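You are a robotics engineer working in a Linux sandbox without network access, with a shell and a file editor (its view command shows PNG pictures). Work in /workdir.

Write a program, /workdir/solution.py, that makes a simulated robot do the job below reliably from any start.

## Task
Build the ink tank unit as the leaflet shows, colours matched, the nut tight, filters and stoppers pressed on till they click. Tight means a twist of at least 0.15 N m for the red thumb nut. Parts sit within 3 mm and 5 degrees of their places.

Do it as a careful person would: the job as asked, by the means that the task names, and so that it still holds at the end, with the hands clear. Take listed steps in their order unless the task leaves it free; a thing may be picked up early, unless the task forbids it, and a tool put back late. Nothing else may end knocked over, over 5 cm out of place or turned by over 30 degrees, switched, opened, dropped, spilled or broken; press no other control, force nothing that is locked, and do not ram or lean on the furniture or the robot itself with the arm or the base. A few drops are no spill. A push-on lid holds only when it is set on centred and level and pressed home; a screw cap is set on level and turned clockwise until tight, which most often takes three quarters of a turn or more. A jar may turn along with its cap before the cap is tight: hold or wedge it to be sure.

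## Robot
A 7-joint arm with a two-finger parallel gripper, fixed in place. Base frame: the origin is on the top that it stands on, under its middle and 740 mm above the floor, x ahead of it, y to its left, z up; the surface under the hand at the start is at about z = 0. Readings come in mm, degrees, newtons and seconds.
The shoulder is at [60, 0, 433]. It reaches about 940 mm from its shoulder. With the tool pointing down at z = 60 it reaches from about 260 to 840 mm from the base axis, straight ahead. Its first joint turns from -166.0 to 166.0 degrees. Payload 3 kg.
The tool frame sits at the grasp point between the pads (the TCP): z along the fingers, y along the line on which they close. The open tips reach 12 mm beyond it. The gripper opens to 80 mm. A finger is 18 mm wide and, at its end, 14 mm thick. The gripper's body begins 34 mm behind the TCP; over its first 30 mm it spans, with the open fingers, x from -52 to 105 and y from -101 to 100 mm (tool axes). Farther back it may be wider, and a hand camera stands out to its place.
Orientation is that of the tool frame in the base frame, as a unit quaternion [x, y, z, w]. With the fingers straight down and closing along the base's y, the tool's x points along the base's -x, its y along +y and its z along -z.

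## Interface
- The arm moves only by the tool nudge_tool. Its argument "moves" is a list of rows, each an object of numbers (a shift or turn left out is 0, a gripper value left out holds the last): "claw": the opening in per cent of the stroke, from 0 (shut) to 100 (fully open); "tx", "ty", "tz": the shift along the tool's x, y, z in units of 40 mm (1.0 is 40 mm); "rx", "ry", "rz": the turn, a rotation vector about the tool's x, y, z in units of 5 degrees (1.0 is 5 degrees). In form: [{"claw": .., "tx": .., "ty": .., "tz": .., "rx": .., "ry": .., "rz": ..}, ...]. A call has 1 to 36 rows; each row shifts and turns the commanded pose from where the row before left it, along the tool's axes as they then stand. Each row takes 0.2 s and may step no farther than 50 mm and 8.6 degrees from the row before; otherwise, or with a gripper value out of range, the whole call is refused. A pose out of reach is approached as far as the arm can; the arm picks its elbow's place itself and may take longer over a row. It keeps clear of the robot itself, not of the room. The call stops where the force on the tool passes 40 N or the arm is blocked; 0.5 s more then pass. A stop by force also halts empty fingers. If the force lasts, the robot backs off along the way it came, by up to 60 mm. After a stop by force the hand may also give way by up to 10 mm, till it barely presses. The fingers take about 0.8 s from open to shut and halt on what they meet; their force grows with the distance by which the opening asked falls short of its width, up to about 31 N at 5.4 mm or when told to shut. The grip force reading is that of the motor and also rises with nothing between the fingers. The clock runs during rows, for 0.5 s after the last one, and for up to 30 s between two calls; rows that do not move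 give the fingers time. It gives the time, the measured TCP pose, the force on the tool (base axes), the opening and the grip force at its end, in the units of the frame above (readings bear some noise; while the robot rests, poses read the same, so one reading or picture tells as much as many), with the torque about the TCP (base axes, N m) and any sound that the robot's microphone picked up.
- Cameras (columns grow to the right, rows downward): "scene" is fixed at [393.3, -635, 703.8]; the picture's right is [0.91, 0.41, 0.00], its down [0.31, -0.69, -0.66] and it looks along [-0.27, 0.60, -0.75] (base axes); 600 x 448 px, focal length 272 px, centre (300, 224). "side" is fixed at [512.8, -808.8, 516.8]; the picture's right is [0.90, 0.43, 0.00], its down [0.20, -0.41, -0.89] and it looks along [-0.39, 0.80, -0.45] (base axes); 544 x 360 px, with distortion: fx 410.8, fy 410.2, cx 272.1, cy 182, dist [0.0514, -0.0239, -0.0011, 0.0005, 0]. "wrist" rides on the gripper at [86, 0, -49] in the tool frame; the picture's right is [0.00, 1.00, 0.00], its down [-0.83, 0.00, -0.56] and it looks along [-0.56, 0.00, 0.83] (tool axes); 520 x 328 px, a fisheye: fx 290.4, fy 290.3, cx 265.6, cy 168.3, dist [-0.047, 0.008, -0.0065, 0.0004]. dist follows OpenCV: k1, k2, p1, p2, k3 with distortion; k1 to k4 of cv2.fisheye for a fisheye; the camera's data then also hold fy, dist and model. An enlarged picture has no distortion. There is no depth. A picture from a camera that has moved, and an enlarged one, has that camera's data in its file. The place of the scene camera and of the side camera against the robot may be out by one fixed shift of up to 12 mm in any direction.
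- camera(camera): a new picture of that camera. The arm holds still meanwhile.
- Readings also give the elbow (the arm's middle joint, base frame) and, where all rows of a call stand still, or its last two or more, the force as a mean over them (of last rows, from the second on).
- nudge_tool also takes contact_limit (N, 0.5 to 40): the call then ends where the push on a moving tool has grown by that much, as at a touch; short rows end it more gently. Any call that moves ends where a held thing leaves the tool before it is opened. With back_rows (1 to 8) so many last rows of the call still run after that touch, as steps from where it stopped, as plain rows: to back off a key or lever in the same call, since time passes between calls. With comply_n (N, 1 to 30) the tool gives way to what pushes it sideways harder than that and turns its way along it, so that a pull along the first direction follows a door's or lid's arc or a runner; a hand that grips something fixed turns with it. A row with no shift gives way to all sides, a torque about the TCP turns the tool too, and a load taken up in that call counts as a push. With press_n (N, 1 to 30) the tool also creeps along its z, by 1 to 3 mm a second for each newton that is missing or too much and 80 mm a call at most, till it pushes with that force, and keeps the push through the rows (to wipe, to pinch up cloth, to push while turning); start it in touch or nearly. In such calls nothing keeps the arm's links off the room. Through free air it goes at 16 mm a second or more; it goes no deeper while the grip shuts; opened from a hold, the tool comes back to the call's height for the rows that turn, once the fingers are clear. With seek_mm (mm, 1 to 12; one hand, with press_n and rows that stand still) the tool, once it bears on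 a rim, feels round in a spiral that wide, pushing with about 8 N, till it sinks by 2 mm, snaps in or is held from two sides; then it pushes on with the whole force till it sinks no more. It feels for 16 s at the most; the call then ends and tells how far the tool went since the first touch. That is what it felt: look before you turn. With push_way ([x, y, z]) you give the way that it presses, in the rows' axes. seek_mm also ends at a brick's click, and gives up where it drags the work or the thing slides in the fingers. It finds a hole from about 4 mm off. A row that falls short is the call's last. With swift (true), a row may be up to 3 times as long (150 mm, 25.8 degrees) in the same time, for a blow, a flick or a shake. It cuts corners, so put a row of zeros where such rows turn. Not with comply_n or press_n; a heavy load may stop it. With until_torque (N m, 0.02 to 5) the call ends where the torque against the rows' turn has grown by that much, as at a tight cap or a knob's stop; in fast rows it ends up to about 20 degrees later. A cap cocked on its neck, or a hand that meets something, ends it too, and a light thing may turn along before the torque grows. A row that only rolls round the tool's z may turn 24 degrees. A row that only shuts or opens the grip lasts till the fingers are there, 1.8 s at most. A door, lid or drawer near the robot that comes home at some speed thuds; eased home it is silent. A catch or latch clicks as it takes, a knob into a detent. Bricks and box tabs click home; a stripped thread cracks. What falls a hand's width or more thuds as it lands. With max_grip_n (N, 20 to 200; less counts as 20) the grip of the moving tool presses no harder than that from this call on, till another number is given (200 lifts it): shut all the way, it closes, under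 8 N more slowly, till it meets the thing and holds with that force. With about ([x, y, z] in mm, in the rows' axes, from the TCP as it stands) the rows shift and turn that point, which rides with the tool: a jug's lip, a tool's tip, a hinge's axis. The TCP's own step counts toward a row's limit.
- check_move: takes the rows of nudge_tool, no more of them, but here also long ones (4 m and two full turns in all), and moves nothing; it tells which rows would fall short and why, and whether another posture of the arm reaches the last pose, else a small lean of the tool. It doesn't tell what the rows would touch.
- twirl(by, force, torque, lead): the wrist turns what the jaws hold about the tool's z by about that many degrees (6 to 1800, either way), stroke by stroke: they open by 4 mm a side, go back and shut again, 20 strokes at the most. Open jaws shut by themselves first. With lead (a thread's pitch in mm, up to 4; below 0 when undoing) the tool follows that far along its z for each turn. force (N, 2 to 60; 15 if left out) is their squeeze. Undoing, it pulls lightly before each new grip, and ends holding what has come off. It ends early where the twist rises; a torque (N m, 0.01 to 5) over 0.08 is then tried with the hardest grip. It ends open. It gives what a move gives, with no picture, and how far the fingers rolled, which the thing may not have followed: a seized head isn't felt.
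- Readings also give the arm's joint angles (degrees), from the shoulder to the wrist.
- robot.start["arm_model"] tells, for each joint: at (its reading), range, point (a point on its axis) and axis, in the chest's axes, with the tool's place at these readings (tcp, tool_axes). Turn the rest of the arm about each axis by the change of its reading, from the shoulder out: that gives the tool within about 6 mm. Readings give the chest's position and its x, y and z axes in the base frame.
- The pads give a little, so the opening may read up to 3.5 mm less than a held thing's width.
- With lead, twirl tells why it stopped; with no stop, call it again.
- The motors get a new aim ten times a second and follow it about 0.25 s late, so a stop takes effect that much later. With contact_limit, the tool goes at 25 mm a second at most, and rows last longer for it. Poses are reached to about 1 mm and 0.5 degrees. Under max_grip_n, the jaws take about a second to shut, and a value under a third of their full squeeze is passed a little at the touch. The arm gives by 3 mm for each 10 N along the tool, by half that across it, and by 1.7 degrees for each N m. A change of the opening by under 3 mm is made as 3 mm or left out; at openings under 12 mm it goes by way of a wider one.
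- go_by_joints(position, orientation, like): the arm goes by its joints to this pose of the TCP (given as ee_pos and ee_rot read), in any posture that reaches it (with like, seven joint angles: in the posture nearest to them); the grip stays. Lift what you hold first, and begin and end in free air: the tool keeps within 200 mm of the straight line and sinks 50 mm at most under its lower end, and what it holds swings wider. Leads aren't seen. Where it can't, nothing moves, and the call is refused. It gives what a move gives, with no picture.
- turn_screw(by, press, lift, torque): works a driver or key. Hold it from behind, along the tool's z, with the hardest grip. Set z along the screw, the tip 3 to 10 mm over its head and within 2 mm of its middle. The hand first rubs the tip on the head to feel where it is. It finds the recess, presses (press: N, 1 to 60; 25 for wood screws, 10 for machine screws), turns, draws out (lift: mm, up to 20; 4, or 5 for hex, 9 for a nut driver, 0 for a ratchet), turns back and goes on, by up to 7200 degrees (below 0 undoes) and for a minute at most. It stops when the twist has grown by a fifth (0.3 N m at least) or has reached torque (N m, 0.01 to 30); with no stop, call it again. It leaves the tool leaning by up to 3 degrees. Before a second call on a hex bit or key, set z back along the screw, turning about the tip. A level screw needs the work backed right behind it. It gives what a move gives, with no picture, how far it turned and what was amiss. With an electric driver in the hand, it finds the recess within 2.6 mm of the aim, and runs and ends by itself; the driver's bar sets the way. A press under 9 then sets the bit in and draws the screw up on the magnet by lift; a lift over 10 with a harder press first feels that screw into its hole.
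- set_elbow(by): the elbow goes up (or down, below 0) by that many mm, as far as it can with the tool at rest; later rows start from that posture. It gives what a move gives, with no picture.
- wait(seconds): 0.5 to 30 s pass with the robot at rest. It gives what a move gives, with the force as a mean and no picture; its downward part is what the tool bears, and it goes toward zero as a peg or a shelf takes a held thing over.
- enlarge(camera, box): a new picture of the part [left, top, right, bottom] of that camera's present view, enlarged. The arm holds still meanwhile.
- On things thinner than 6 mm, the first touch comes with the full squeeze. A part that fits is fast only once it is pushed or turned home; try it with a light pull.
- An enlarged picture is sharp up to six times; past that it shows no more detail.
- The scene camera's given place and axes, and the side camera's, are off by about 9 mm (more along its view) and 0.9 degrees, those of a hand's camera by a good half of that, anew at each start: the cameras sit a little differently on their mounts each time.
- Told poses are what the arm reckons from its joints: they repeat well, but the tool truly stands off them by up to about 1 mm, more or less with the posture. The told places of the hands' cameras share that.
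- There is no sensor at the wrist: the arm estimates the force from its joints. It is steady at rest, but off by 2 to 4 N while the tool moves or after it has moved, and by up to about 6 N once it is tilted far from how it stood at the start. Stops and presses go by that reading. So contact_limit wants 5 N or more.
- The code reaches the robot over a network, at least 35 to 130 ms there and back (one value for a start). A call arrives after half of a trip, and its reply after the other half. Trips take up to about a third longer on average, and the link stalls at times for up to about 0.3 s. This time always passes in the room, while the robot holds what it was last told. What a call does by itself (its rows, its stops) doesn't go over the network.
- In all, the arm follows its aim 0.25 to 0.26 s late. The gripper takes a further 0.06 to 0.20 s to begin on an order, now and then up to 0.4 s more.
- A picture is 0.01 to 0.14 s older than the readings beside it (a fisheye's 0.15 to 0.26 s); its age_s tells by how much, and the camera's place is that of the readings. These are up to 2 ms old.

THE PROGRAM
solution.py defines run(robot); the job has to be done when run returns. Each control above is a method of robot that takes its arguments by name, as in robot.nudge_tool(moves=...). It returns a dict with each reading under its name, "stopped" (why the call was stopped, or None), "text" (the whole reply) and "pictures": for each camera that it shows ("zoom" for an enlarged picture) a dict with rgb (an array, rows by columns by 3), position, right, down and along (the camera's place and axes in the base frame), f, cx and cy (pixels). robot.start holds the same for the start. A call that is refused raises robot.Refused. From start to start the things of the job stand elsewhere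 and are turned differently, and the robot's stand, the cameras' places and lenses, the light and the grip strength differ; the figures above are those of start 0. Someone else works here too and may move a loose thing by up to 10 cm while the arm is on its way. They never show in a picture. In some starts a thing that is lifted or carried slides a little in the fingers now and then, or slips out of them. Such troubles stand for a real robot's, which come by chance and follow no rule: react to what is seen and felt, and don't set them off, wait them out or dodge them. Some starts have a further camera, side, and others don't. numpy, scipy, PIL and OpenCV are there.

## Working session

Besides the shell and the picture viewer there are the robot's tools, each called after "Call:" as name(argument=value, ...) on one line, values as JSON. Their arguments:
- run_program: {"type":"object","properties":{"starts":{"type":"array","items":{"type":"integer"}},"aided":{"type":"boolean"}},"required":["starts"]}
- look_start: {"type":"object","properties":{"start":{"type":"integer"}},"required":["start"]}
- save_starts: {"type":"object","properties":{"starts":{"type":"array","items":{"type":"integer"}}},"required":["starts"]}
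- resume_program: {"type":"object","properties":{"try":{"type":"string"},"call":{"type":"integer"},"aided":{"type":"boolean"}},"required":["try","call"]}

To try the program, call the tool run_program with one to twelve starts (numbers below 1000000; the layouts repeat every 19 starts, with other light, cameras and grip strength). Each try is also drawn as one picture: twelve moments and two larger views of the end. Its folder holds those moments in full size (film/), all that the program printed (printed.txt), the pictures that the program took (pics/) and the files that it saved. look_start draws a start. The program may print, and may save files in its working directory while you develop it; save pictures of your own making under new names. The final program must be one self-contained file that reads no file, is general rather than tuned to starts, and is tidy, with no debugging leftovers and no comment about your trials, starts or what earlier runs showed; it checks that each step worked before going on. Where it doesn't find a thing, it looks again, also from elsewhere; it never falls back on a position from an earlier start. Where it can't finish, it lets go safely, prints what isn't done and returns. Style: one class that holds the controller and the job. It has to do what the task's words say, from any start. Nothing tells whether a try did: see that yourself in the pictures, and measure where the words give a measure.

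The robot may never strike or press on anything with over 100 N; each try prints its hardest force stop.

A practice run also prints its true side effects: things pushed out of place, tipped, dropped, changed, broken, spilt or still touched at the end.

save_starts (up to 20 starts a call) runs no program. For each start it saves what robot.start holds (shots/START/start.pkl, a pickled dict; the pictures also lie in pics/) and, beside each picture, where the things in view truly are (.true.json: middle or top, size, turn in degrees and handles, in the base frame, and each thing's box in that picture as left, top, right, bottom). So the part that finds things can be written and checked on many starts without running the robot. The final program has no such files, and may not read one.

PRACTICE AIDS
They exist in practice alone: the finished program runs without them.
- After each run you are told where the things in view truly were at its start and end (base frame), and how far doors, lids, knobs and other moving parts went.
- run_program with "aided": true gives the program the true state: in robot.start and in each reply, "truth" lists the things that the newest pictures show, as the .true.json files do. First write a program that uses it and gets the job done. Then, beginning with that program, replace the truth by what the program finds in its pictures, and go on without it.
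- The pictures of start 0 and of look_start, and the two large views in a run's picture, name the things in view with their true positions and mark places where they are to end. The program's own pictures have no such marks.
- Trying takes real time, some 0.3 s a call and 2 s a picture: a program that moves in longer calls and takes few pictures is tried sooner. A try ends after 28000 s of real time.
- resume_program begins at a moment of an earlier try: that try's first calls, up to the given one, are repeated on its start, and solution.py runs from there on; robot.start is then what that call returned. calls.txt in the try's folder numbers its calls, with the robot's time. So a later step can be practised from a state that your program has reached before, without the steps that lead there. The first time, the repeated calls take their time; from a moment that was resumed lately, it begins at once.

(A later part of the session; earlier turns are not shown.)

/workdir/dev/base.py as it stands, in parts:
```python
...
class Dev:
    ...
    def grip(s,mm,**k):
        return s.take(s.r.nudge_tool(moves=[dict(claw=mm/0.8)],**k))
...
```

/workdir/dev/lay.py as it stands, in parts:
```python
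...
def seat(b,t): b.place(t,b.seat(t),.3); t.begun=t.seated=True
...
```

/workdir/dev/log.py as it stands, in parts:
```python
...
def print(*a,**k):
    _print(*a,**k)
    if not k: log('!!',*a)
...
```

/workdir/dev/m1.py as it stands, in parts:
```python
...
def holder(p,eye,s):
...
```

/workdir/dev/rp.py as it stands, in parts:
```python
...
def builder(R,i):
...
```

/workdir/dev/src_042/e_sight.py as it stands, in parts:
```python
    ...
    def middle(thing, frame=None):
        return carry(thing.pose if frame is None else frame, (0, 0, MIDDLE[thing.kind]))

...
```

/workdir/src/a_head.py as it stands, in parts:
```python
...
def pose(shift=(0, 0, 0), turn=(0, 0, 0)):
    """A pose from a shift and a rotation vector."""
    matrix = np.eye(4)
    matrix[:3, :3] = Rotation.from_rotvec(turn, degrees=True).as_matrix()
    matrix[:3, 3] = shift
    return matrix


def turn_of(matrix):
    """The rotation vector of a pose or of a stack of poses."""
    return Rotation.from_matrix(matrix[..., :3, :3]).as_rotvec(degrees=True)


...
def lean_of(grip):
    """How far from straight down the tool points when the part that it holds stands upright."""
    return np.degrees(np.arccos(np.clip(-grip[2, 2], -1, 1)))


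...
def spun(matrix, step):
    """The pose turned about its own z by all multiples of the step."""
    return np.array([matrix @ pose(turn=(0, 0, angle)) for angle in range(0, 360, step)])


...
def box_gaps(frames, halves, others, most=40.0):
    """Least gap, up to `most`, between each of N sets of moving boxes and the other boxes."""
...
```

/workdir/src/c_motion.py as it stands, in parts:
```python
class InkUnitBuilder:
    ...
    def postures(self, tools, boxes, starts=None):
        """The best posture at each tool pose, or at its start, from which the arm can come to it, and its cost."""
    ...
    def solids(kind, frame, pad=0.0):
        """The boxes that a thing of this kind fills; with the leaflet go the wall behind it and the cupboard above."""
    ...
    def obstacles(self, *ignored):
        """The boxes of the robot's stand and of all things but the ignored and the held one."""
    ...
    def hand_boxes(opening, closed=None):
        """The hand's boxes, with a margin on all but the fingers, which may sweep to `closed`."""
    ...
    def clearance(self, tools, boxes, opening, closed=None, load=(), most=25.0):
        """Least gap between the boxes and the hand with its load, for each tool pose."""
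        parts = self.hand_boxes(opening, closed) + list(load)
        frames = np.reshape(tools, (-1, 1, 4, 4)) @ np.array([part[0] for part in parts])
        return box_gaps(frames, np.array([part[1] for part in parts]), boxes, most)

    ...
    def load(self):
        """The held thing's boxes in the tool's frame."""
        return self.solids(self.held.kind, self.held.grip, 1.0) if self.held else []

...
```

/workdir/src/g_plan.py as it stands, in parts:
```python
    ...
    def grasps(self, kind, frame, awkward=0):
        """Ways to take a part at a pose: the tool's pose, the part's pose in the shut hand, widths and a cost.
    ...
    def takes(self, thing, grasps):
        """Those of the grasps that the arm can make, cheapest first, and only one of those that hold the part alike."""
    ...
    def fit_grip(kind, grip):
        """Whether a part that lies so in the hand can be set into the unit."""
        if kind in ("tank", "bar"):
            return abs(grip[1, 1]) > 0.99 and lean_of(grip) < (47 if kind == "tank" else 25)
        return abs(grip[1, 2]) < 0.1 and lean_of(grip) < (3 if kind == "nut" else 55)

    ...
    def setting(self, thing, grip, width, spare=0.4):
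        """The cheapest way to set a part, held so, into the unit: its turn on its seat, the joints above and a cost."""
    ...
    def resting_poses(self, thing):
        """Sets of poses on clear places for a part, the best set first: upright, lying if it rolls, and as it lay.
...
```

Call:
run_program(starts=[10,15,8,11,1,3,4,12], aided=true)

```text
start 10: the program ran to its end; ended at 2027 s after 1057 calls; force stops 0; side effects: none; picture: runs/044_start10/film.png
truly, at the start (base frame, mm): ink tank holder middle [266.0, 250.0, 53.0], turned -90.0 degrees; cyan ink tank middle [269.0, 440.0, 48.0], turned -90.0 degrees; magenta ink tank middle [387.0, 238.0, 42.0], turned 72.0 degrees; yellow ink tank middle [195.0, 440.0, 48.0], turned -90.0 degrees; black ink tank middle [343.0, 440.0, 48.0], turned -90.0 degrees; clamp bar middle [286.0, 560.0, 19.0], turned 0.0 degrees; cyan stopper middle [226.0, -132.0, 14.0], turned 170.0 degrees; cyan air filter middle [306.0, -191.0, 15.0], turned -128.0 degrees; magenta stopper middle [234.0, -3.0, 14.0], turned -145.0 degrees; magenta air filter middle [317.0, -152.0, 14.0], turned 71.0 degrees; yellow stopper middle [169.0, 11.0, 14.0], turned -57.0 degrees; yellow air filter middle [388.0, 310.0, 9.0], turned -95.0 degrees; black stopper middle [229.0, -196.0, 15.0], turned 91.0 degrees; black air filter middle [264.0, -134.0, 15.0], turned 92.0 degrees; red thumb nut middle [338.0, -51.0, 14.0], turned -118.0 degrees; ink unit leaflet middle [586.0, 250.0, 133.0], turned -90.0 degrees
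truly, at the end (base frame, mm): ink tank holder middle [265.0, 250.0, 53.0], turned -90.0 degrees; cyan ink tank middle [266.0, 329.0, 51.0], turned -91.0 degrees; magenta ink tank middle [266.0, 282.0, 51.0], turned -90.0 degrees; yellow ink tank middle [265.0, 218.0, 51.0], turned -90.0 degrees; black ink tank middle [265.0, 172.0, 51.0], turned -90.0 degrees; clamp bar middle [266.0, 249.0, 90.0], turned -91.0 degrees; cyan stopper middle [250.0, 329.0, 96.0], turned 57.0 degrees; cyan air filter middle [282.0, 328.0, 98.0], turned -34.0 degrees; magenta stopper middle [250.0, 282.0, 96.0], turned 83.0 degrees; magenta air filter middle [282.0, 282.0, 98.0], turned -94.0 degrees; yellow stopper middle [249.0, 218.0, 96.0], turned 174.0 degrees; yellow air filter middle [281.0, 218.0, 98.0], turned 2.0 degrees; black stopper middle [249.0, 172.0, 96.0], turned 14.0 degrees; black air filter middle [281.0, 172.0, 97.0], turned 10.0 degrees; red thumb nut middle [265.0, 250.0, 102.0], turned 18.0 degrees; ink unit leaflet middle [587.0, 250.0, 133.0], turned -90.0 degrees
The ink tank unit is built.

start 15: the program ran to its end; ended at 1433 s after 786 calls; force stops 0; side effects: none; picture: runs/044_start15/film.png
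truly, at the start (base frame, mm): ink tank holder middle [266.0, 50.0, 53.0], turned -90.0 degrees; cyan ink tank middle [269.0, 240.0, 48.0], turned -90.0 degrees; magenta ink tank middle [381.0, -39.0, 42.0], turned -159.0 degrees; yellow ink tank middle [195.0, 240.0, 48.0], turned -90.0 degrees; black ink tank middle [390.0, 122.0, 42.0], turned 108.0 degrees; clamp bar middle [286.0, 360.0, 19.0], turned 0.0 degrees; cyan stopper middle [97.0, -408.0, 8.0], turned 25.0 degrees; cyan air filter middle [328.0, -349.0, 15.0], turned 166.0 degrees; magenta stopper middle [53.0, -347.0, 8.0], turned 21.0 degrees; magenta air filter middle [365.0, -366.0, 15.0], turned 112.0 degrees; yellow stopper middle [245.0, -276.0, 14.0], turned 75.0 degrees; yellow air filter middle [371.0, 32.0, 9.0], turned -148.0 degrees; black stopper middle [173.0, -187.0, 14.0], turned -168.0 degrees; black air filter middle [264.0, -73.0, 8.0], turned 90.0 degrees; red thumb nut middle [398.0, -265.0, 14.0], turned 142.0 degrees; ink unit leaflet middle [586.0, 50.0, 133.0], turned -90.0 degrees
truly, at the end (base frame, mm): ink tank holder middle [266.0, 50.0, 53.0], turned -90.0 degrees; cyan ink tank middle [266.0, 129.0, 51.0], turned -90.0 degrees; magenta ink tank middle [266.0, 82.0, 51.0], turned -90.0 degrees; yellow ink tank middle [266.0, 18.0, 51.0], turned -90.0 degrees; black ink tank middle [266.0, -28.0, 51.0], turned -89.0 degrees; clamp bar middle [266.0, 50.0, 90.0], turned 90.0 degrees; cyan stopper middle [250.0, 129.0, 96.0], turned 1.0 degrees; cyan air filter middle [282.0, 129.0, 98.0], turned -12.0 degrees; magenta stopper middle [250.0, 82.0, 96.0], turned -87.0 degrees; magenta air filter middle [282.0, 82.0, 98.0], turned -62.0 degrees; yellow stopper middle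 [250.0, 18.0, 96.0], turned -99.0 degrees; yellow air filter middle [282.0, 18.0, 98.0], turned -11.0 degrees; black stopper middle [250.0, -28.0, 96.0], turned -11.0 degrees; black air filter middle [282.0, -27.0, 98.0], turned 171.0 degrees; red thumb nut middle [266.0, 50.0, 102.0], turned -62.0 degrees; ink unit leaflet middle [586.0, 50.0, 133.0], turned -90.0 degrees
Trouble with the magenta filter: the magenta filter is no longer where it was.
Trouble with the magenta filter: the held thing left the tool.
The ink tank unit is built.

start 8: the program ran to its end; ended at 2196 s after 1339 calls; force stops 0; side effects: none; picture: runs/044_start8/film.png
truly, at the start (base frame, mm): ink tank holder middle [266.0, 50.0, 53.0], turned -90.0 degrees; cyan ink tank middle [269.0, 240.0, 48.0], turned -90.0 degrees; magenta ink tank middle [411.0, -32.0, 42.0], turned -129.0 degrees; yellow ink tank middle [195.0, 240.0, 48.0], turned -90.0 degrees; black ink tank middle [397.0, 101.0, 42.0], turned 127.0 degrees; clamp bar middle [286.0, 360.0, 19.0], turned 0.0 degrees; cyan stopper middle [241.0, -250.0, 14.0], turned 42.0 degrees; cyan air filter middle [298.0, -218.0, 14.0], turned -81.0 degrees; magenta stopper middle [79.0, -407.0, 8.0], turned 91.0 degrees; magenta air filter middle [363.0, -355.0, 15.0], turned 53.0 degrees; yellow stopper middle [139.0, -215.0, 8.0], turned -103.0 degrees; yellow air filter middle [362.0, 29.0, 9.0], turned -18.0 degrees; black stopper middle [15.0, -313.0, 8.0], turned -53.0 degrees; black air filter middle [399.0, -232.0, 15.0], turned -54.0 degrees; red thumb nut middle [320.0, -307.0, 14.0], turned -122.0 degrees; ink unit leaflet middle [586.0, 50.0, 133.0], turned -90.0 degrees
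truly, at the end (base frame, mm): ink tank holder middle [266.0, 50.0, 53.0], turned -90.0 degrees; cyan ink tank middle [266.0, 128.0, 51.0], turned -89.0 degrees; magenta ink tank middle [266.0, 82.0, 51.0], turned -90.0 degrees; yellow ink tank middle [266.0, 18.0, 51.0], turned -90.0 degrees; black ink tank middle [265.0, -28.0, 51.0], turned -90.0 degrees; clamp bar middle [267.0, 50.0, 90.0], turned 89.0 degrees; cyan stopper middle [250.0, 128.0, 96.0], turned -22.0 degrees; cyan air filter middle [282.0, 128.0, 97.0], turned 11.0 degrees; magenta stopper middle [250.0, 82.0, 96.0], turned -81.0 degrees; magenta air filter middle [282.0, 82.0, 97.0], turned -168.0 degrees; yellow stopper middle [250.0, 18.0, 96.0], turned -113.0 degrees; yellow air filter middle [282.0, 18.0, 97.0], turned -23.0 degrees; black stopper middle [249.0, -28.0, 96.0], turned -42.0 degrees; black air filter middle [281.0, -28.0, 97.0], turned 11.0 degrees; red thumb nut middle [266.0, 50.0, 102.0], turned 12.0 degrees; ink unit leaflet middle [586.0, 50.0, 133.0], turned -90.0 degrees
Trouble with the cyan tank: I don't find the fittings tray.
Trouble with the cyan tank: I don't find the fittings tray.
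Trouble with the magenta tank: I don't find the fittings tray.
Trouble with the magenta tank: I don't find the fittings tray.
Trouble with the yellow tank: I don't find the fittings tray.
Trouble with the yellow tank: I don't find the fittings tray.
Trouble with the black tank: I don't find the fittings tray.
Trouble with the black tank: I don't find the fittings tray.
Trouble with the magenta filter: the magenta filter is no longer where it was.
The ink tank unit is built.

start 11: the program ran to its end; ended at 1682 s after 898 calls; force stops 0; side effects: none; picture: runs/044_start11/film.png
truly, at the start (base frame, mm): ink tank holder middle [266.0, 150.0, 53.0], turned -90.0 degrees; cyan ink tank middle [222.0, 408.0, 48.0], turned -167.0 degrees; magenta ink tank middle [366.0, 156.0, 42.0], turned -62.0 degrees; yellow ink tank middle [195.0, 340.0, 48.0], turned -90.0 degrees; black ink tank middle [320.0, 336.0, 48.0], turned -61.0 degrees; clamp bar middle [286.0, 460.0, 19.0], turned 0.0 degrees; cyan stopper middle [239.0, -137.0, 14.0], turned 36.0 degrees; cyan air filter middle [352.0, -119.0, 15.0], turned 126.0 degrees; magenta air filter middle [346.0, -298.0, 10.0], turned -34.0 degrees; yellow stopper middle [207.0, -339.0, 8.0], turned 60.0 degrees; yellow air filter middle [397.0, 64.0, 9.0], turned -83.0 degrees; black air filter middle [428.0, -91.0, 15.0], turned 173.0 degrees; red thumb nut middle [351.0, -215.0, 14.0], turned -60.0 degrees; ink fittings tray middle [306.0, -140.0, 8.0], turned -90.0 degrees; ink unit leaflet middle [581.0, 158.0, 133.0], turned -91.0 degrees
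truly, at the end (base frame, mm): ink tank holder middle [266.0, 149.0, 53.0], turned -90.0 degrees; cyan ink tank middle [266.0, 227.0, 51.0], turned -89.0 degrees; magenta ink tank middle [266.0, 181.0, 51.0], turned -89.0 degrees; yellow ink tank middle [266.0, 117.0, 52.0], turned -90.0 degrees; black ink tank middle [267.0, 71.0, 52.0], turned -90.0 degrees; clamp bar middle [267.0, 149.0, 90.0], turned 90.0 degrees; cyan stopper middle [250.0, 227.0, 96.0], turned 0.0 degrees; cyan air filter middle [282.0, 227.0, 98.0], turned 12.0 degrees; magenta stopper middle [250.0, 181.0, 96.0], turned 37.0 degrees; magenta air filter middle [282.0, 181.0, 98.0], turned 1.0 degrees; yellow stopper middle [250.0, 117.0, 96.0], turned 68.0 degrees; yellow air filter middle [282.0, 117.0, 98.0], turned -30.0 degrees; black stopper middle [251.0, 71.0, 96.0], turned -1.0 degrees; black air filter middle [283.0, 71.0, 98.0], turned -13.0 degrees; red thumb nut middle [266.0, 149.0, 102.0], turned 164.0 degrees; ink unit leaflet middle [581.0, 158.0, 133.0], turned -91.0 degrees
The ink tank unit is built.

start 1: the program ran to its end; ended at 1774 s after 892 calls; force stops 0; side effects: none; picture: runs/044_start1/film.png
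truly, at the start (base frame, mm): ink tank holder middle [500.0, 216.0, 53.0], turned 0.0 degrees; cyan ink tank middle [310.0, 219.0, 48.0], turned 0.0 degrees; magenta ink tank middle [287.0, 294.0, 48.0], turned -70.0 degrees; yellow ink tank middle [248.0, 191.0, 48.0], turned -162.0 degrees; black ink tank middle [478.0, 319.0, 42.0], turned 170.0 degrees; clamp bar middle [190.0, 236.0, 19.0], turned 90.0 degrees; cyan stopper middle [785.0, 27.0, 8.0], turned -115.0 degrees; cyan air filter middle [814.0, 286.0, 15.0], turned 82.0 degrees; magenta stopper middle [716.0, -9.0, 8.0], turned 46.0 degrees; magenta air filter middle [799.0, 361.0, 15.0], turned 14.0 degrees; yellow stopper middle [723.0, 197.0, 14.0], turned -159.0 degrees; yellow air filter middle [691.0, 311.0, 15.0], turned -110.0 degrees; black stopper middle [702.0, 38.0, 8.0], turned -112.0 degrees; black air filter middle [833.0, 322.0, 15.0], turned 61.0 degrees; red thumb nut middle [792.0, 222.0, 14.0], turned -178.0 degrees
truly, at the end (base frame, mm): ink tank holder middle [499.0, 215.0, 53.0], turned -1.0 degrees; cyan ink tank middle [421.0, 215.0, 51.0], turned -1.0 degrees; magenta ink tank middle [468.0, 215.0, 51.0], turned 0.0 degrees; yellow ink tank middle [532.0, 214.0, 51.0], turned 0.0 degrees; black ink tank middle [577.0, 214.0, 51.0], turned 0.0 degrees; clamp bar middle [499.0, 214.0, 90.0], turned 0.0 degrees; cyan stopper middle [778.0, 52.0, 8.0], turned 170.0 degrees; cyan air filter middle [422.0, 231.0, 97.0], turned 101.0 degrees; magenta stopper middle [467.0, 199.0, 96.0], turned -104.0 degrees; magenta air filter middle [468.0, 231.0, 97.0], turned 85.0 degrees; yellow stopper middle [532.0, 198.0, 96.0], turned -155.0 degrees; yellow air filter middle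 [532.0, 230.0, 97.0], turned 90.0 degrees; black stopper middle [577.0, 198.0, 96.0], turned -107.0 degrees; black air filter middle [577.0, 230.0, 97.0], turned 58.0 degrees; red thumb nut middle [499.0, 215.0, 102.0], turned -99.0 degrees
Trouble with the yellow tank: the held thing left the tool.
Trouble with the yellow stopper: stopped in row 4: the held thing left the tool.
Not done: cyan stopper.

start 3: the program ran to its end; ended at 1696 s after 951 calls; force stops 0; side effects: none; picture: runs/044_start3/film.png
truly, at the start (base frame, mm): ink tank holder middle [266.0, 150.0, 53.0], turned -90.0 degrees; cyan ink tank middle [257.0, 394.0, 48.0], turned 86.0 degrees; magenta ink tank middle [379.0, 354.0, 48.0], turned 139.0 degrees; yellow ink tank middle [195.0, 340.0, 48.0], turned -90.0 degrees; black ink tank middle [408.0, 104.0, 42.0], turned 63.0 degrees; clamp bar middle [286.0, 460.0, 19.0], turned 0.0 degrees; cyan stopper middle [182.0, -311.0, 8.0], turned -151.0 degrees; cyan air filter middle [430.0, -82.0, 14.0], turned -161.0 degrees; magenta stopper middle [181.0, -251.0, 14.0], turned -16.0 degrees; magenta air filter middle [388.0, -103.0, 14.0], turned -41.0 degrees; yellow stopper middle [90.0, -270.0, 8.0], turned -132.0 degrees; yellow air filter middle [388.0, -16.0, 14.0], turned 155.0 degrees; black stopper middle [246.0, -226.0, 14.0], turned -14.0 degrees; black air filter middle [306.0, -270.0, 14.0], turned -124.0 degrees; red thumb nut middle [379.0, -177.0, 14.0], turned 168.0 degrees; ink unit leaflet middle [586.0, 150.0, 133.0], turned -90.0 degrees
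truly, at the end (base frame, mm): ink tank holder middle [266.0, 150.0, 53.0], turned -90.0 degrees; cyan ink tank middle [267.0, 228.0, 51.0], turned -90.0 degrees; magenta ink tank middle [266.0, 183.0, 51.0], turned -90.0 degrees; yellow ink tank middle [266.0, 118.0, 51.0], turned -90.0 degrees; black ink tank middle [266.0, 72.0, 51.0], turned -90.0 degrees; clamp bar middle [265.0, 151.0, 90.0], turned 89.0 degrees; cyan stopper middle [251.0, 228.0, 96.0], turned -11.0 degrees; cyan air filter middle [283.0, 228.0, 97.0], turned 12.0 degrees; magenta stopper middle [250.0, 183.0, 96.0], turned -25.0 degrees; magenta air filter middle [282.0, 183.0, 97.0], turned 21.0 degrees; yellow stopper middle [250.0, 118.0, 96.0], turned 174.0 degrees; yellow air filter middle [282.0, 118.0, 97.0], turned 0.0 degrees; black stopper middle [250.0, 72.0, 96.0], turned 12.0 degrees; black air filter middle [282.0, 72.0, 97.0], turned -80.0 degrees; red thumb nut middle [266.0, 150.0, 102.0], turned -22.0 degrees; ink unit leaflet middle [586.0, 150.0, 133.0], turned -90.0 degrees
Trouble with the yellow tank: stopped in row 4: the held thing left the tool.
Trouble with the yellow tank: the yellow tank slipped in the fingers.
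Trouble with the yellow tank: the yellow tank slipped in the fingers.
Trouble with the yellow tank: the yellow tank slipped in the fingers.
Trouble with the yellow tank: the yellow tank slipped in the fingers.
Trouble with the yellow tank: the yellow tank slipped in the fingers.
Trouble with the yellow tank: the yellow tank slipped in the fingers.
Trouble with the yellow tank: the yellow tank slipped in the fingers.
Trouble with the yellow tank: the yellow tank slipped in the fingers.
Trouble with the yellow tank: the yellow tank slipped in the fingers.
Trouble with the yellow tank: the yellow tank slipped in the fingers.
Trouble with the yellow tank: the yellow tank slipped in the fingers.
Trouble with the yellow tank: the yellow tank slipped in the fingers.
Trouble with the yellow tank: the yellow tank slipped in the fingers.
Trouble with the yellow tank: the yellow tank slipped in the fingers.
Trouble with the yellow tank: the yellow tank slipped in the fingers.
Trouble with the yellow tank: the yellow tank slipped in the fingers.
Trouble with the yellow tank: the yellow tank slipped in the fingers.
Trouble with the yellow tank: the held thing left the tool.
Trouble with the thumb nut: the thumb nut doesn't sit fast yet.
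Trouble with the black filter: the held thing left the tool.
The ink tank unit is built.

start 4: the program ran to its end; ended at 1177 s after 614 calls; force stops 0; side effects: none; picture: runs/044_start4/film.png
truly, at the start (base frame, mm): ink tank holder middle [400.0, 266.0, 53.0], turned 0.0 degrees; cyan ink tank middle [210.0, 269.0, 48.0], turned 0.0 degrees; magenta ink tank middle [436.0, 374.0, 42.0], turned -108.0 degrees; yellow ink tank middle [210.0, 195.0, 48.0], turned 0.0 degrees; black ink tank middle [332.0, 382.0, 42.0], turned -172.0 degrees; clamp bar middle [90.0, 286.0, 19.0], turned 90.0 degrees; cyan stopper middle [746.0, 249.0, 14.0], turned 91.0 degrees; cyan air filter middle [738.0, 297.0, 15.0], turned -107.0 degrees; magenta stopper middle [603.0, 75.0, 8.0], turned 118.0 degrees; magenta air filter middle [750.0, 384.0, 15.0], turned 86.0 degrees; yellow stopper middle [684.0, 179.0, 14.0], turned -147.0 degrees; yellow air filter middle [409.0, 448.0, 9.0], turned 60.0 degrees; black stopper middle [689.0, 235.0, 14.0], turned -86.0 degrees; black air filter middle [714.0, 343.0, 15.0], turned -12.0 degrees; red thumb nut middle [638.0, 298.0, 14.0], turned 140.0 degrees; ink unit leaflet middle [400.0, 586.0, 133.0], turned 0.0 degrees
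truly, at the end (base frame, mm): ink tank holder middle [398.0, 262.0, 53.0], turned -1.0 degrees; cyan ink tank middle [320.0, 264.0, 51.0], turned -1.0 degrees; magenta ink tank middle [366.0, 263.0, 51.0], turned -1.0 degrees; yellow ink tank middle [430.0, 262.0, 51.0], turned -1.0 degrees; black ink tank middle [476.0, 261.0, 51.0], turned -1.0 degrees; clamp bar middle [398.0, 263.0, 90.0], turned 179.0 degrees; cyan stopper middle [319.0, 248.0, 96.0], turned 100.0 degrees; cyan air filter middle [320.0, 280.0, 97.0], turned 80.0 degrees; magenta stopper middle [366.0, 247.0, 96.0], turned -102.0 degrees; magenta air filter middle [367.0, 279.0, 97.0], turned 109.0 degrees; yellow stopper middle [430.0, 246.0, 96.0], turned -81.0 degrees; yellow air filter middle [431.0, 278.0, 97.0], turned 77.0 degrees; black stopper middle [476.0, 245.0, 96.0], turned -73.0 degrees; black air filter middle [477.0, 277.0, 97.0], turned 68.0 degrees; red thumb nut middle [398.0, 262.0, 102.0], turned 173.0 degrees
The ink tank unit is built.

start 12: the program ran to its end; ended at 1440 s after 805 calls; force stops 0; side effects: none; picture: runs/044_start12/film.png
truly, at the start (base frame, mm): ink tank holder middle [450.0, 266.0, 53.0], turned 0.0 degrees; cyan ink tank middle [260.0, 269.0, 48.0], turned 0.0 degrees; magenta ink tank middle [246.0, 392.0, 48.0], turned -28.0 degrees; yellow ink tank middle [260.0, 195.0, 48.0], turned 0.0 degrees; black ink tank middle [386.0, 401.0, 42.0], turned 14.0 degrees; clamp bar middle [140.0, 286.0, 19.0], turned 90.0 degrees; cyan stopper middle [798.0, 142.0, 8.0], turned -53.0 degrees; cyan air filter middle [718.0, 299.0, 14.0], turned -88.0 degrees; magenta stopper middle [862.0, 237.0, 14.0], turned -1.0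 degrees; magenta air filter middle [806.0, 359.0, 14.0], turned 12.0 degrees; yellow stopper middle [705.0, 231.0, 14.0], turned 72.0 degrees; yellow air filter middle [491.0, 356.0, 9.0], turned -153.0 degrees; black stopper middle [746.0, 122.0, 8.0], turned -3.0 degrees; black air filter middle [690.0, 394.0, 14.0], turned -60.0 degrees; red thumb nut middle [833.0, 313.0, 14.0], turned 68.0 degrees; ink tank tray middle [160.0, 306.0, 7.0], turned 0.0 degrees
truly, at the end (base frame, mm): ink tank holder middle [448.0, 265.0, 53.0], turned 0.0 degrees; cyan ink tank middle [370.0, 265.0, 51.0], turned 1.0 degrees; magenta ink tank middle [416.0, 265.0, 51.0], turned 1.0 degrees; yellow ink tank middle [480.0, 265.0, 51.0], turned 0.0 degrees; black ink tank middle [526.0, 265.0, 51.0], turned 0.0 degrees; clamp bar middle [448.0, 265.0, 90.0], turned -180.0 degrees; cyan stopper middle [688.0, 386.0, 14.0], turned -170.0 degrees; cyan air filter middle [370.0, 281.0, 97.0], turned 80.0 degrees; magenta stopper middle [416.0, 249.0, 96.0], turned -94.0 degrees; magenta air filter middle [416.0, 281.0, 97.0], turned 58.0 degrees; yellow stopper middle [480.0, 249.0, 96.0], turned -33.0 degrees; yellow air filter middle [480.0, 281.0, 97.0], turned 70.0 degrees; black stopper middle [526.0, 249.0, 96.0], turned -69.0 degrees; black air filter middle [526.0, 281.0, 97.0], turned 67.0 degrees; red thumb nut middle [448.0, 265.0, 102.0], turned 135.0 degrees; ink tank tray middle [160.0, 306.0, 7.0], turned 0.0 degrees
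Trouble with the cyan stopper: something was in the way of the fingers at the cyan stopper.
Trouble with the cyan stopper: something was in the way of the fingers at the cyan stopper.
Not done: cyan stopper.
```

```bash
cd /workdir; for s in 1 12; do echo "#### $s"; awk '/^== /{p=($2=="cyan"&&$3=="stopper")} p' runs/044_start$s/log.txt | grep -E "^==|sight|take|lower|!!|nudge" | cut -c1-190 | head -n 42; done
```

```text
#### 1
== cyan stopper call 531 t 1041 cpu 164
  sight290 examine cyan stopper ['0.94/5.8', '0.93/5.8', '0.92/5.5'] [785.1  28.8   7.2] axis [0.4 0.9 0. ] err [-0.4  0.7 -0.8] 0.4s
  take294 None 0.1s
  take295 cost 2.9 w 16 tool z [0.0, 0.0, -1.0] at [785.8  30.6  13.1] part in hand [13.  -0.   4.8] 16.9s
   #547 nudge_tool {'contact_limit': 7.0} [786.5  31.1  12.6] F [-1.3  0.3  1.2] gap 23.7   
  lower left 0.0
   #548 nudge_tool {} [786.6  31.1  12.7] F [-1.2  0.3  1.1] gap 13.8   
   #553 nudge_tool {'contact_limit': 7.0} [776.3  54.4  12.7] F [-0.2 -0.9  1.2] gap 13.8  stopped in row 16: the force on the tool changed by as much as was asked 
  lower left 4.1
== cyan stopper call 555 t 1093 cpu 183
  sight297 examine cyan stopper ['0.95/6.1', '0.95/6.0', '0.41/0.1'] [771.8  52.6   7.5] axis [ 0.2  1.  -0. ] err [-0.4  0.4 -0.5] 0.4s
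  take301 None 0.2s
  take302 cost 2.8 w 16 tool z [0.0, 0.0, -1.0] at [772.   54.5  13.1] part in hand [13.  -0.   4.8] 17.7s
   #567 nudge_tool {'contact_limit': 7.0} [772.2  54.9  12.1] F [-0.3 -0.7  1.2] gap 23.9   
  lower left 0.0
   #568 nudge_tool {} [772.3  54.9  12.2] F [ 0.  -0.7  1.3] gap 14.0   
   #573 nudge_tool {'contact_limit': 7.0} [778.8  53.2  12.4] F [ 0.  -1.8  1.9] gap 14.0  stopped in row 17: the force on the tool changed by as much as was asked 
  lower left 3.8
== cyan stopper call 735 t 1423 cpu 262
  sight352 examine cyan stopper ['0.95/5.8', '0.94/5.7', '0.94/5.7'] [776.4  52.2   7. ] axis [ 0.9  0.3 -0. ] err [-0.8  0.8 -1. ] 0.5s
  take356 None 0.1s
  take357 cost 2.8 w 16 tool z [0.0, 0.0, -1.0] at [778.1  52.8  13.1] part in hand [13.  -0.   4.8] 19.1s
   #749 nudge_tool {'contact_limit': 7.0} [778.1  52.9  14.5] F [1.4 0.4 1.4] gap 23.5   
  lower left 0.0
   #750 nudge_tool {} [778.   52.9  14.4] F [1.3 0.4 1.2] gap 14.0   
   #755 nudge_tool {'contact_limit': 7.0} [778.4  56.7  14.3] F [ 0.2 -1.   1.9] gap 14.0  stopped in row 16: the force on the tool changed by as much as was asked 
  lower left 3.8
== cyan stopper call 757 t 1474 cpu 283
  sight359 examine cyan stopper ['0.95/6.0', '0.95/5.9', '0.43/0.3'] [778.1  55.    7.3] axis [ 0.2  1.  -0. ] err [-0.1  0.8 -0.7] 0.5s
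  take363 None 0.1s
  take364 cost 2.8 w 16 tool z [0.0, 0.0, -1.0] at [778.2  56.9  13.1] part in hand [13.  -0.   4.8] 19.4s
   #769 nudge_tool {'contact_limit': 7.0} [779.1  56.4  13.5] F [0.1 0.7 1.7] gap 24.2   
  lower left 0.0
   #770 nudge_tool {} [779.1  56.4  13.6] F [0.1 0.9 1.9] gap 14.0   
   #775 nudge_tool {'contact_limit': 7.0} [777.9  56.1  14.4] F [ 1.3 -0.1  1.8] gap 14.0  stopped in row 17: the force on the tool changed by as much as was asked 
  lower left 4.9
== cyan stopper call 806 t 1570 cpu 308
  sight376 examine cyan stopper ['0.95/5.9', '0.95/5.8', '0.95/5.8'] [777.8  54.8   7.2] axis [ 0.2  1.  -0. ] err [-0.5  0.6 -0.8] 0.4s
  take380 None 0.1s
  take381 cost 2.8 w 16 tool z [0.0, 0.0, -1.0] at [778.   56.8  13.1] part in hand [13.   0.   4.8] 20.2s
   #819 nudge_tool {'contact_limit': 7.0} [778.2  56.5  13.2] F [-0.2 -0.2  2.4] gap 23.7   
  lower left 0.0
#### 12
== cyan stopper call 492 t 913 cpu 152
  sight241 examine cyan stopper ['0.91/5.6', '0.90/5.5', '0.32/-0.8'] [797.6 143.3   7.4] axis [-0.6  0.8  0. ] err [ 0.3  0.3 -0.6] 0.4s
  take245 None 0.1s
  take246 None 0.1s
  take247 cost 14.3 w 16 tool z [-0.0, 0.0, -1.0] at [796.3 144.8  13.1] part in hand [10.9 -7.1  4.8] 3.9s
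   #508 nudge_tool {'contact_limit': 7.0} [797.5 145.   23.4] F [0.8 3.6 1.6] gap 30.7  stopped in row 9: the force on the tool changed by as much as was asked 
  lower left 10.3
!! Trouble with the cyan stopper: something was in the way of the fingers at the cyan stopper.
== cyan stopper call 511 t 941 cpu 157
  sight249 examine cyan stopper ['0.94/6.0', '0.93/6.0', '0.50/1.1'] [797.9 143.2   7.2] axis [-0.6  0.8 -0. ] err [ 0.6  0.2 -0.8] 0.4s
  take253 None 0.1s
  take254 None 0.1s
  take255 cost 14.3 w 16 tool z [0.0, -0.0, -1.0] at [796.4 144.6  13.1] part in hand [-10.9   7.1   4.8] 4.3s
   #523 nudge_tool {'contact_limit': 7.0} [797.1 145.9  23.4] F [0.7 2.9 0.8] gap 30.7  stopped in row 9: the force on the tool changed by as much as was asked 
  lower left 10.3
!! Trouble with the cyan stopper: something was in the way of the fingers at the cyan stopper.
== cyan stopper call 640 t 1130 cpu 179
  sight304 examine cyan stopper ['0.92/5.7', '0.91/5.7', '0.33/-0.8'] [797.7 143.2   7.4] axis [-0.6  0.8  0. ] err [ 0.4  0.2 -0.6] 0.4s
  take308 None 0.1s
  take309 None 0.1s
  take310 cost 17.5 w 20 tool z [0.0, 0.0, -1.0] at [795.1 139.8  13.1] part in hand [ 3.9 -9.8  4.8] 2.8s
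   #654 nudge_tool {'contact_limit': 7.0} [795.  139.6  13.3] F [0.8 3.5 1. ] gap 36.2   
  lower left 0.0
   #655 nudge_tool {} [795.1 139.6  13.4] F [0.9 3.5 1.1] gap 18.3   
   #661 nudge_tool {'contact_limit': 7.0} [645.7 343.4  19.2] F [-0.1  2.7  0.9] gap 18.3  stopped in row 16: the force on the tool changed by as much as was asked 
  lower left 3.9
== cyan stopper call 663 t 1166 cpu 185
  sight312 examine cyan stopper ['0.87/5.1', '0.86/4.9', '0.71/3.3'] [642.6 344.8  12.8] axis [-0.7  0.7  0. ] err [-0.5  0.9 -1.2] 0.4s
  take316 None 0.1s
  take317 cost 4.0 w 16 tool z [-0.18, 0.17, -0.97] at [641.6 345.6  20.9] part in hand [13.4  0.   3.4] 13.5s
   #676 nudge_tool {'contact_limit': 7.0} [641.5 345.8  21. ] F [0.6 3.3 1.6] gap 24.4   
  lower left 0.0
   #677 nudge_tool {} [641.5 345.7  21.1] F [0.3 3.2 1.8] gap 13.9   
   #683 nudge_tool {'contact_limit': 7.0} [648.1 349.4  21.1] F [1.6 2.7 0.9] gap 13.9  stopped in row 17: the force on the tool changed by as much as was asked 
  lower left 4.1
== cyan stopper call 714 t 1254 cpu 204
  sight329 examine cyan stopper ['0.90/5.6', '0.90/5.5', '0.90/5.5'] [647.4 347.9  12.8] axis [ 0.5  0.9 -0. ] err [ 0.8 -0.2 -1.2] 0.5s
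  take333 None 0.1s
  take334 cost 2.8 w 16 tool z [0.0, 0.0, -1.0] at [647.9 349.6  19.1] part in hand [13.  -0.   4.8] 15.6s
   #729 nudge_tool {'contact_limit': 7.0} [648.  349.3  18.8] F [1.8 2.9 0.2] gap 23.8   
  lower left 0.0
   #730 nudge_tool {} [648.  349.4  18.7] F [1.5 3.8 0.4] gap 13.9   
```

```bash
cd /workdir && cat > /tmp/t1.py <<'E'
import sys; sys.path.insert(0,'/workdir/dev')
from why import *
for r,i in (('044_start1',294),('044_start12',316)):
  R=load(r); b=builder(R,i); t=b.things['cyan stopper']; H=np.linalg.inv(b.holder.pose)
  for u in b.things.values():
    if u.seated: print(u.name,(H@u.pose)[:3,3].round(2).tolist(),turn_of(H@u.pose).round(2).tolist(),u.doubt)
  names=['plat','foot','pole']+['base']*4+['col']*14
  for u in b.things.values():
        if u.pose is not None and u is not t: names+=[u.name]*len(b.solids(u.kind,u.pose))
  G=[g for g in b.grasps('stopper',pose((500,0,0.3))) if b.fit_grip('stopper',g.grip)]
  G.sort(key=lambda g:g.cost); boxes=b.obstacles(t); seen=set()
  for n,g in enumerate(G):
    key=(g.grip[:3,3].round(1).tobytes())
    if key in seen: continue
    seen.add(key)
    T=b.seat(t)@spun(np.eye(4),10)@np.linalg.inv(g.grip); c=b.clearance(T,boxes,20,14); k=c.argmax()
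    hb=b.hand_boxes(20,14); m=np.array([[box_gaps((T[k]@h[0])[None,None],h[1][None],[o],25.)[0] for o in boxes] for h in hb]); a,j=np.unravel_index(m.argmin(),m.shape)
    print(n,g.grip[:3,3],'%.0f'%lean_of(g.grip),'%.2f'%c.max(),a,names[j],'%.1f'%b.setting(t,g.grip,16).cost)
    if len(seen)>12: break
E
python3 /tmp/t1.py
```

```text
cyan tank [-77.87, -0.31, 9.8] [-0.06, -0.03, 0.1] 0.3
magenta tank [-31.95, -0.05, 9.87] [-0.04, 0.02, -0.06] 0.3
yellow tank [31.84, -0.11, 9.95] [-0.05, -0.05, -0.65] 0.3
black tank [77.74, -0.14, 10.01] [0.02, -0.1, 0.77] 0.3
thumb nut [-0.0, 0.0, 95.0] [-0.0, 0.0, 0.0] 0.3
cyan filter [-77.94, 15.77, 84.78] [-0.06, -0.03, 0.1] 0.3
magenta filter [-31.91, 16.0, 84.86] [-0.04, 0.02, -0.06] 0.3
yellow filter [31.96, 15.95, 84.93] [-0.05, -0.05, -0.65] 0.3
black filter [77.39, 15.83, 85.02] [0.02, -0.1, 0.77] 0.3
clamp bar [0.0, 0.0, 90.0] [-0.0, 0.0, 0.0] 0.3
0 [ 0.  -0.  16.3] 0 -1.23 7 clamp bar inf
1 [ 0.   0.  16.3] 0 -0.80 10 cyan tank inf
24 [ 0.  -0.  18.3] 0 -1.23 7 clamp bar inf
25 [ 0.   0.  18.3] 0 -0.30 7 cyan tank inf
48 [ 0.  -0.  20.3] 0 -0.49 10 clamp bar inf
49 [ 0.   0.  20.3] 0 0.68 7 clamp bar 6.4
72 [-3.1 -0.  15.9] 14 -1.05 10 cyan tank inf
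75 [-3.1  0.  15.9] 14 -1.05 10 cyan tank inf
76 [ 3.1  0.  15.9] 14 -1.05 7 cyan tank inf
77 [ 3.1 -0.  15.9] 14 -1.05 7 cyan tank inf
120 [ 0.  -0.  22.3] 0 1.65 7 clamp bar 4.4
121 [ 0.   0.  22.3] 0 1.65 7 clamp bar 4.4
144 [-3.6 -0.  17.9] 14 -1.05 7 cyan tank inf
cyan tank [-77.78, -0.09, 9.88] [-0.05, -0.05, -0.0] 0.3
magenta tank [-31.91, 0.28, 9.96] [-0.01, -0.03, 0.08] 0.3
yellow tank [32.12, -0.04, 9.98] [-0.0, -0.03, -0.15] 0.3
black tank [77.94, -0.44, 10.1] [-0.15, -0.11, -0.24] 0.3
thumb nut [-0.0, 0.0, 95.0] [0.0, 0.0, 0.0] 0.3
cyan filter [-77.85, 15.97, 84.87] [-0.05, -0.05, -0.0] 0.3
magenta filter [-31.98, 16.29, 84.95] [-0.01, -0.03, 0.08] 0.3
yellow filter [31.92, 15.88, 85.11] [0.01, -0.06, -0.09] 0.3
black filter [77.67, 15.82, 84.94] [-0.05, -0.15, -0.2] 0.3
yellow stopper [32.05, -16.04, 86.48] [-0.0, -0.03, -0.15] 0.3
black stopper [77.73, -16.24, 86.64] [-0.15, -0.11, -0.24] 0.3
clamp bar [-0.0, -0.0, 90.0] [0.0, -0.0, 0.0] 0.3
0 [ 0.  -0.  16.3] 0 -1.47 7 clamp bar inf
1 [ 0.   0.  16.3] 0 -0.80 10 cyan tank inf
24 [ 0.  -0.  18.3] 0 -1.47 10 clamp bar inf
25 [ 0.   0.  18.3] 0 -0.30 10 cyan tank inf
48 [ 0.  -0.  20.3] 0 -0.40 10 clamp bar inf
49 [ 0.   0.  20.3] 0 0.52 7 clamp bar 7.2
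72 [-3.1 -0.  15.9] 14 -1.05 10 cyan tank inf
75 [-3.1  0.  15.9] 14 -1.05 7 cyan tank inf
76 [ 3.1  0.  15.9] 14 -1.05 7 cyan tank inf
77 [ 3.1 -0.  15.9] 14 -1.05 10 cyan tank inf
120 [ 0.  -0.  22.3] 0 1.60 10 clamp bar 4.6
121 [ 0.   0.  22.3] 0 1.60 10 clamp bar 4.6
144 [-3.6 -0.  17.9] 14 -1.05 7 cyan tank inf
```

```bash
cd /workdir && cat > /tmp/t1.py <<'E'
import sys; sys.path.insert(0,'/workdir/dev')
from why import *
for r,i in (('044_start1',301),('044_start12',316)):
  R=load(r); b=builder(R,i); t=b.things['cyan stopper']; print(t.pose.round(3).tolist())
  S=list(b.resting_poses(t))
  for goals,costs in S: k=costs.argmin(); print(np.sort(costs)[:8],(costs<25).sum(),b.middle(t,goals[k]),goals[k][:3,2])
  for P in (t.pose,S[1][0][0]):
    print('--',P[2,3])
    G=sorted((g for g in b.grasps('stopper',P) if lean_of(g.grip)<55),key=lambda g:(not b.fit_grip('stopper',g.grip),g.cost))
    for g in G[:8]: print(g.grip[:3,3],'%.0f %.1f'%(lean_of(g.grip),g.cost),g.tool[:3,2],'%.1f'%b.setting(t,g.grip,16).cost)
    print(len(G),len(b.takes(t,G)))
E
python3 /tmp/t1.py;  awk '/^== /{p=($2=="magenta"&&$3=="stopper")} p' runs/044_start1/log.txt | grep -E "^==|sight.*exam|take|!!" | cut -c1-190 | head -n 22
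```

```text
[[-0.0, -0.984, 0.177, 769.665], [-0.0, 0.177, 0.984, 41.743], [-1.0, -0.0, -0.0, 8.299], [0.0, 0.0, 0.0, 1.0]]
[2.2 2.2 2.2 2.2 2.2 2.2 2.3 2.3] 123 [776.2  51.7  11.3] [0. 0. 1.]
[30.  30.  30.  30.  30.1 30.1 30.1 30.1] 0 [776.2  51.7   8.3] [ 0.9 -0.3  0. ]
[30.  30.  30.  30.  30.1 30.1 30.1 30.1] 0 [776.2  51.7   8.3] [ 0.9 -0.3 -0. ]
-- 8.298952509382792
[ 7.1 -0.  15.3] 52 3.1 [-0.1 -0.6 -0.8] inf
[ 8.7 -0.  16.5] 52 3.3 [-0.1 -0.6 -0.8] inf
[ 5.8 -0.  16. ] 46 3.4 [-0.1 -0.7 -0.7] inf
[10.3 -0.  17.7] 52 3.6 [-0.1 -0.6 -0.8] inf
[ 7.2  0.  17.4] 46 3.7 [-0.1 -0.7 -0.7] inf
[ 4.9 -0.  16.4] 42 3.7 [-0.1 -0.7 -0.7] inf
[ 4.   0.  16.7] 38 3.9 [-0.1 -0.8 -0.6] inf
[ 8.6 -0.  18.8] 46 3.9 [-0.1 -0.7 -0.7] inf
42 10
-- 8.299999999999999
[ 7.1  0.  15.3] 52 3.1 [-0.6  0.  -0.8] inf
[ 8.7  0.  16.5] 52 3.3 [-0.6  0.  -0.8] inf
[ 5.8  0.  16. ] 46 3.4 [-0.7  0.  -0.7] inf
[10.3  0.  17.7] 52 3.6 [-0.6  0.  -0.8] inf
[ 7.2  0.  17.4] 46 3.7 [-0.7  0.  -0.7] inf
[ 4.9  0.  16.4] 42 3.7 [-0.7  0.  -0.7] inf
[ 4.   0.  16.7] 38 3.9 [-0.8  0.  -0.6] inf
[ 8.6  0.  18.8] 46 3.9 [-0.7  0.  -0.7] inf
42 30
[[-0.0, -0.685, -0.729, 650.492], [0.0, -0.729, 0.685, 337.236], [-1.0, -0.0, 0.0, 14.299], [0.0, 0.0, 0.0, 1.0]]
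[2.1 2.1 2.2 2.2 2.2 2.2 2.2 2.3] 72 [647.  347.7  17.3] [0. 0. 1.]
[30.  30.  30.  30.  30.1 30.1 30.1 30.1] 0 [647.  347.7  14.3] [0.8 0.6 0. ]
[30.  30.  30.  30.  30.1 30.1 30.1 30.1] 0 [647.  347.7  14.3] [0.8 0.6 0. ]
-- 14.298772027960696
[ 7.1 -0.  15.3] 52 3.1 [ 0.4 -0.4 -0.8] inf
[ 8.7 -0.  16.5] 52 3.3 [ 0.4 -0.4 -0.8] inf
[ 5.8 -0.  16. ] 46 3.4 [ 0.5 -0.5 -0.7] inf
[10.3 -0.  17.8] 52 3.6 [ 0.4 -0.4 -0.8] inf
[ 7.2  0.  17.4] 46 3.7 [ 0.5 -0.5 -0.7] inf
[ 4.9 -0.  16.4] 42 3.7 [ 0.5 -0.5 -0.7] inf
[ 4.  -0.  16.7] 38 3.9 [ 0.6 -0.5 -0.6] inf
[ 8.6  0.  18.8] 46 3.9 [ 0.5 -0.5 -0.7] inf
42 3
-- 8.299999999999999
[ 7.1  0.  15.3] 52 3.1 [-0.6  0.  -0.8] inf
[ 8.7  0.  16.5] 52 3.3 [-0.6  0.  -0.8] inf
[ 5.8  0.  16. ] 46 3.4 [-0.7  0.  -0.7] inf
[10.3  0.  17.7] 52 3.6 [-0.6  0.  -0.8] inf
[ 7.2  0.  17.4] 46 3.7 [-0.7  0.  -0.7] inf
[ 4.9  0.  16.4] 42 3.7 [-0.7  0.  -0.7] inf
[ 4.   0.  16.7] 38 3.9 [-0.8  0.  -0.6] inf
[ 8.6  0.  18.8] 46 3.9 [-0.7  0.  -0.7] inf
42 0
== magenta stopper call 575 t 1142 cpu 203
  sight304 examine magenta stopper ['0.95/5.9', '0.95/5.9', '0.33/-0.8'] [715.   -8.9   7.8] axis [-0.7 -0.7 -0. ] err [-0.2  1.  -0.2] 0.5s
  take308 cost 10.3 w 16 tool z [0.52, 0.53, -0.67] at [707.7 -16.5  15.7] part in hand [ 8.9 -0.  20.9] 0.3s
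```

```bash
cd /workdir && cat > /tmp/t1.py <<'E'
import sys; sys.path.insert(0,'/workdir/dev')
from why import *
for r,i,nm in (('044_start1',301,'cyan'),('044_start12',316,'cyan'),('044_start1',308,'magenta')):
  R=load(r); b=builder(R,i); t=b.things[nm+' stopper']; print(r,nm)
  names=['plat','foot','pole']+['base']*4+['col']*14
  for u in b.things.values():
        if u.pose is not None and u is not t: names+=[u.name]*len(b.solids(u.kind,u.pose))
  G=[g for g in b.grasps('stopper',t.pose) if b.fit_grip('stopper',g.grip)]
  G.sort(key=lambda g:g.cost); boxes=b.obstacles(t); out=[]
  for n,g in enumerate(G):
    T=b.seat(t)@spun(np.eye(4),10)@np.linalg.inv(g.grip); c=b.clearance(T,boxes,20,14); k=c.argmax()
    hb=b.hand_boxes(20,14); m=np.array([[box_gaps((T[k]@h[0])[None,None],h[1][None],[o],25.)[0] for o in boxes] for h in hb]); a,j=np.unravel_index(m.argmin(),m.shape)
    J,C=b.postures(T[k][None],boxes)
    out.append((-c.max(),n,g.grip[:3,3],'%.0f'%lean_of(g.grip),'c%.1f'%g.cost,a,names[j],T[k][:3,2],J,C,'%.1f'%b.setting(t,g.grip,16).cost))
  for o in sorted(out,key=lambda o:o[0])[:6]: print('%.2f'%-o[0],*o[1:])
E
python3 /tmp/t1.py
```

```text
044_start1 cyan
1.50 13 [ 7.7  0.  21.4] 38 c4.7 10 cyan tank [ 0.   0.6 -0.8] [[-47.7  53.2  41.7 150.4 -49.3  -5.5 -57. ]] [5.1] 6.9
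1.10 14 [ 8.9 -0.  20.9] 42 c4.7 10 cyan tank [-0.  -0.7 -0.7] [[  34.5   32.6    5.3  129.   -41.2   57.1 -195. ]] [2.3] 6.1
0.64 15 [10.1 -0.  20.2] 46 c4.7 10 cyan tank [-0.  -0.7 -0.7] [[  37.9   34.3    3.4  126.7  -40.2   61.1 -195. ]] [2.3] 7.3
0.24 11 [ 6.5  0.  19.8] 38 c4.4 10 cyan tank [-0.2  0.6 -0.8] [[   7.4   27.2   11.3  141.6   70.4   35.1 -159. ]] [2.4] inf
0.11 12 [11.9 -0.  19. ] 52 c4.6 10 cyan tank [-0.3  0.7 -0.6] [[   3.4   31.     8.2  138.3   71.    50.6 -165. ]] [2.3] inf
0.07 10 [ 7.5 -0.  19.4] 42 c4.2 10 cyan tank [-0.2  0.6 -0.7] [[  -4.3   29.4   20.3  141.2   66.6   35.2 -159. ]] [2.6] inf
044_start12 cyan
1.50 13 [ 7.7 -0.  21.4] 38 c4.7 10 cyan tank [-0.   0.6 -0.8] [[-21.9  46.   27.1 152.5 -56.  -22.9 -39. ]] [4.2] 6.8
1.10 14 [ 8.9 -0.  20.9] 42 c4.7 10 cyan tank [-0.   0.7 -0.7] [[-26.1  49.9  28.1 151.2 -60.8 -23.7 -39. ]] [4.6] 5.9
0.64 15 [10.1 -0.  20.2] 46 c4.7 10 cyan tank [ 0.  -0.7 -0.7] [[  36.7   35.2   13.   125.7  -39.2   65.8 -189. ]] [2.2] 7.1
0.24 11 [ 6.5 -0.  19.8] 38 c4.4 10 cyan tank [-0.2  0.6 -0.8] [[  -8.4   30.8   36.1  145.9   73.4   21.3 -159. ]] [3.6] inf
0.11 12 [11.9 -0.  19. ] 52 c4.6 7 cyan tank [ 0.3  0.7 -0.6] [[  31.5   24.8   -3.4  153.4  136.1   51.6 -177. ]] [9.2] inf
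0.07 10 [ 7.5 -0.  19.4] 42 c4.2 10 cyan tank [-0.2  0.6 -0.7] [[  18.9   26.2    8.   144.5   83.9   38.5 -165. ]] [2.6] inf
044_start1 magenta
1.29 13 [ 7.7  0.  21.4] 38 c4.7 7 magenta tank [ 0.1  0.6 -0.8] [[-22.3  47.3  19.4 135.3 -85.5 -23.9  -3. ]] [4.2] 8.4
0.84 14 [ 8.9 -0.  20.9] 42 c4.7 7 magenta tank [ 0.1  0.7 -0.7] [[  -5.6   30.4   23.2  139.   101.5   27.  -165. ]] [4.7] 9.7
0.50 15 [10.1  0.  20.2] 46 c4.7 7 magenta tank [ 0.3  0.7 -0.7] [[-40.   56.5  35.7 148.6 -40.  -26.7 -51. ]] [6.] 11.5
0.24 11 [ 6.5  0.  19.8] 38 c4.4 7 magenta tank [ 0.2  0.6 -0.8] [[-27.5  47.2  28.5 148.2 -40.9 -25.8 -39. ]] [4.5] inf
0.11 12 [11.9  0.  19. ] 52 c4.6 7 magenta tank [ 0.3  0.7 -0.6] [[  12.1   28.9    2.6  142.5  119.    46.3 -171. ]] [6.5] inf
0.07 10 [ 7.5  0.  19.4] 42 c4.2 7 magenta tank [ 0.2  0.6 -0.7] [[-33.6  51.7  32.1 148.3 -40.3 -26.7 -45. ]] [5.3] inf
```

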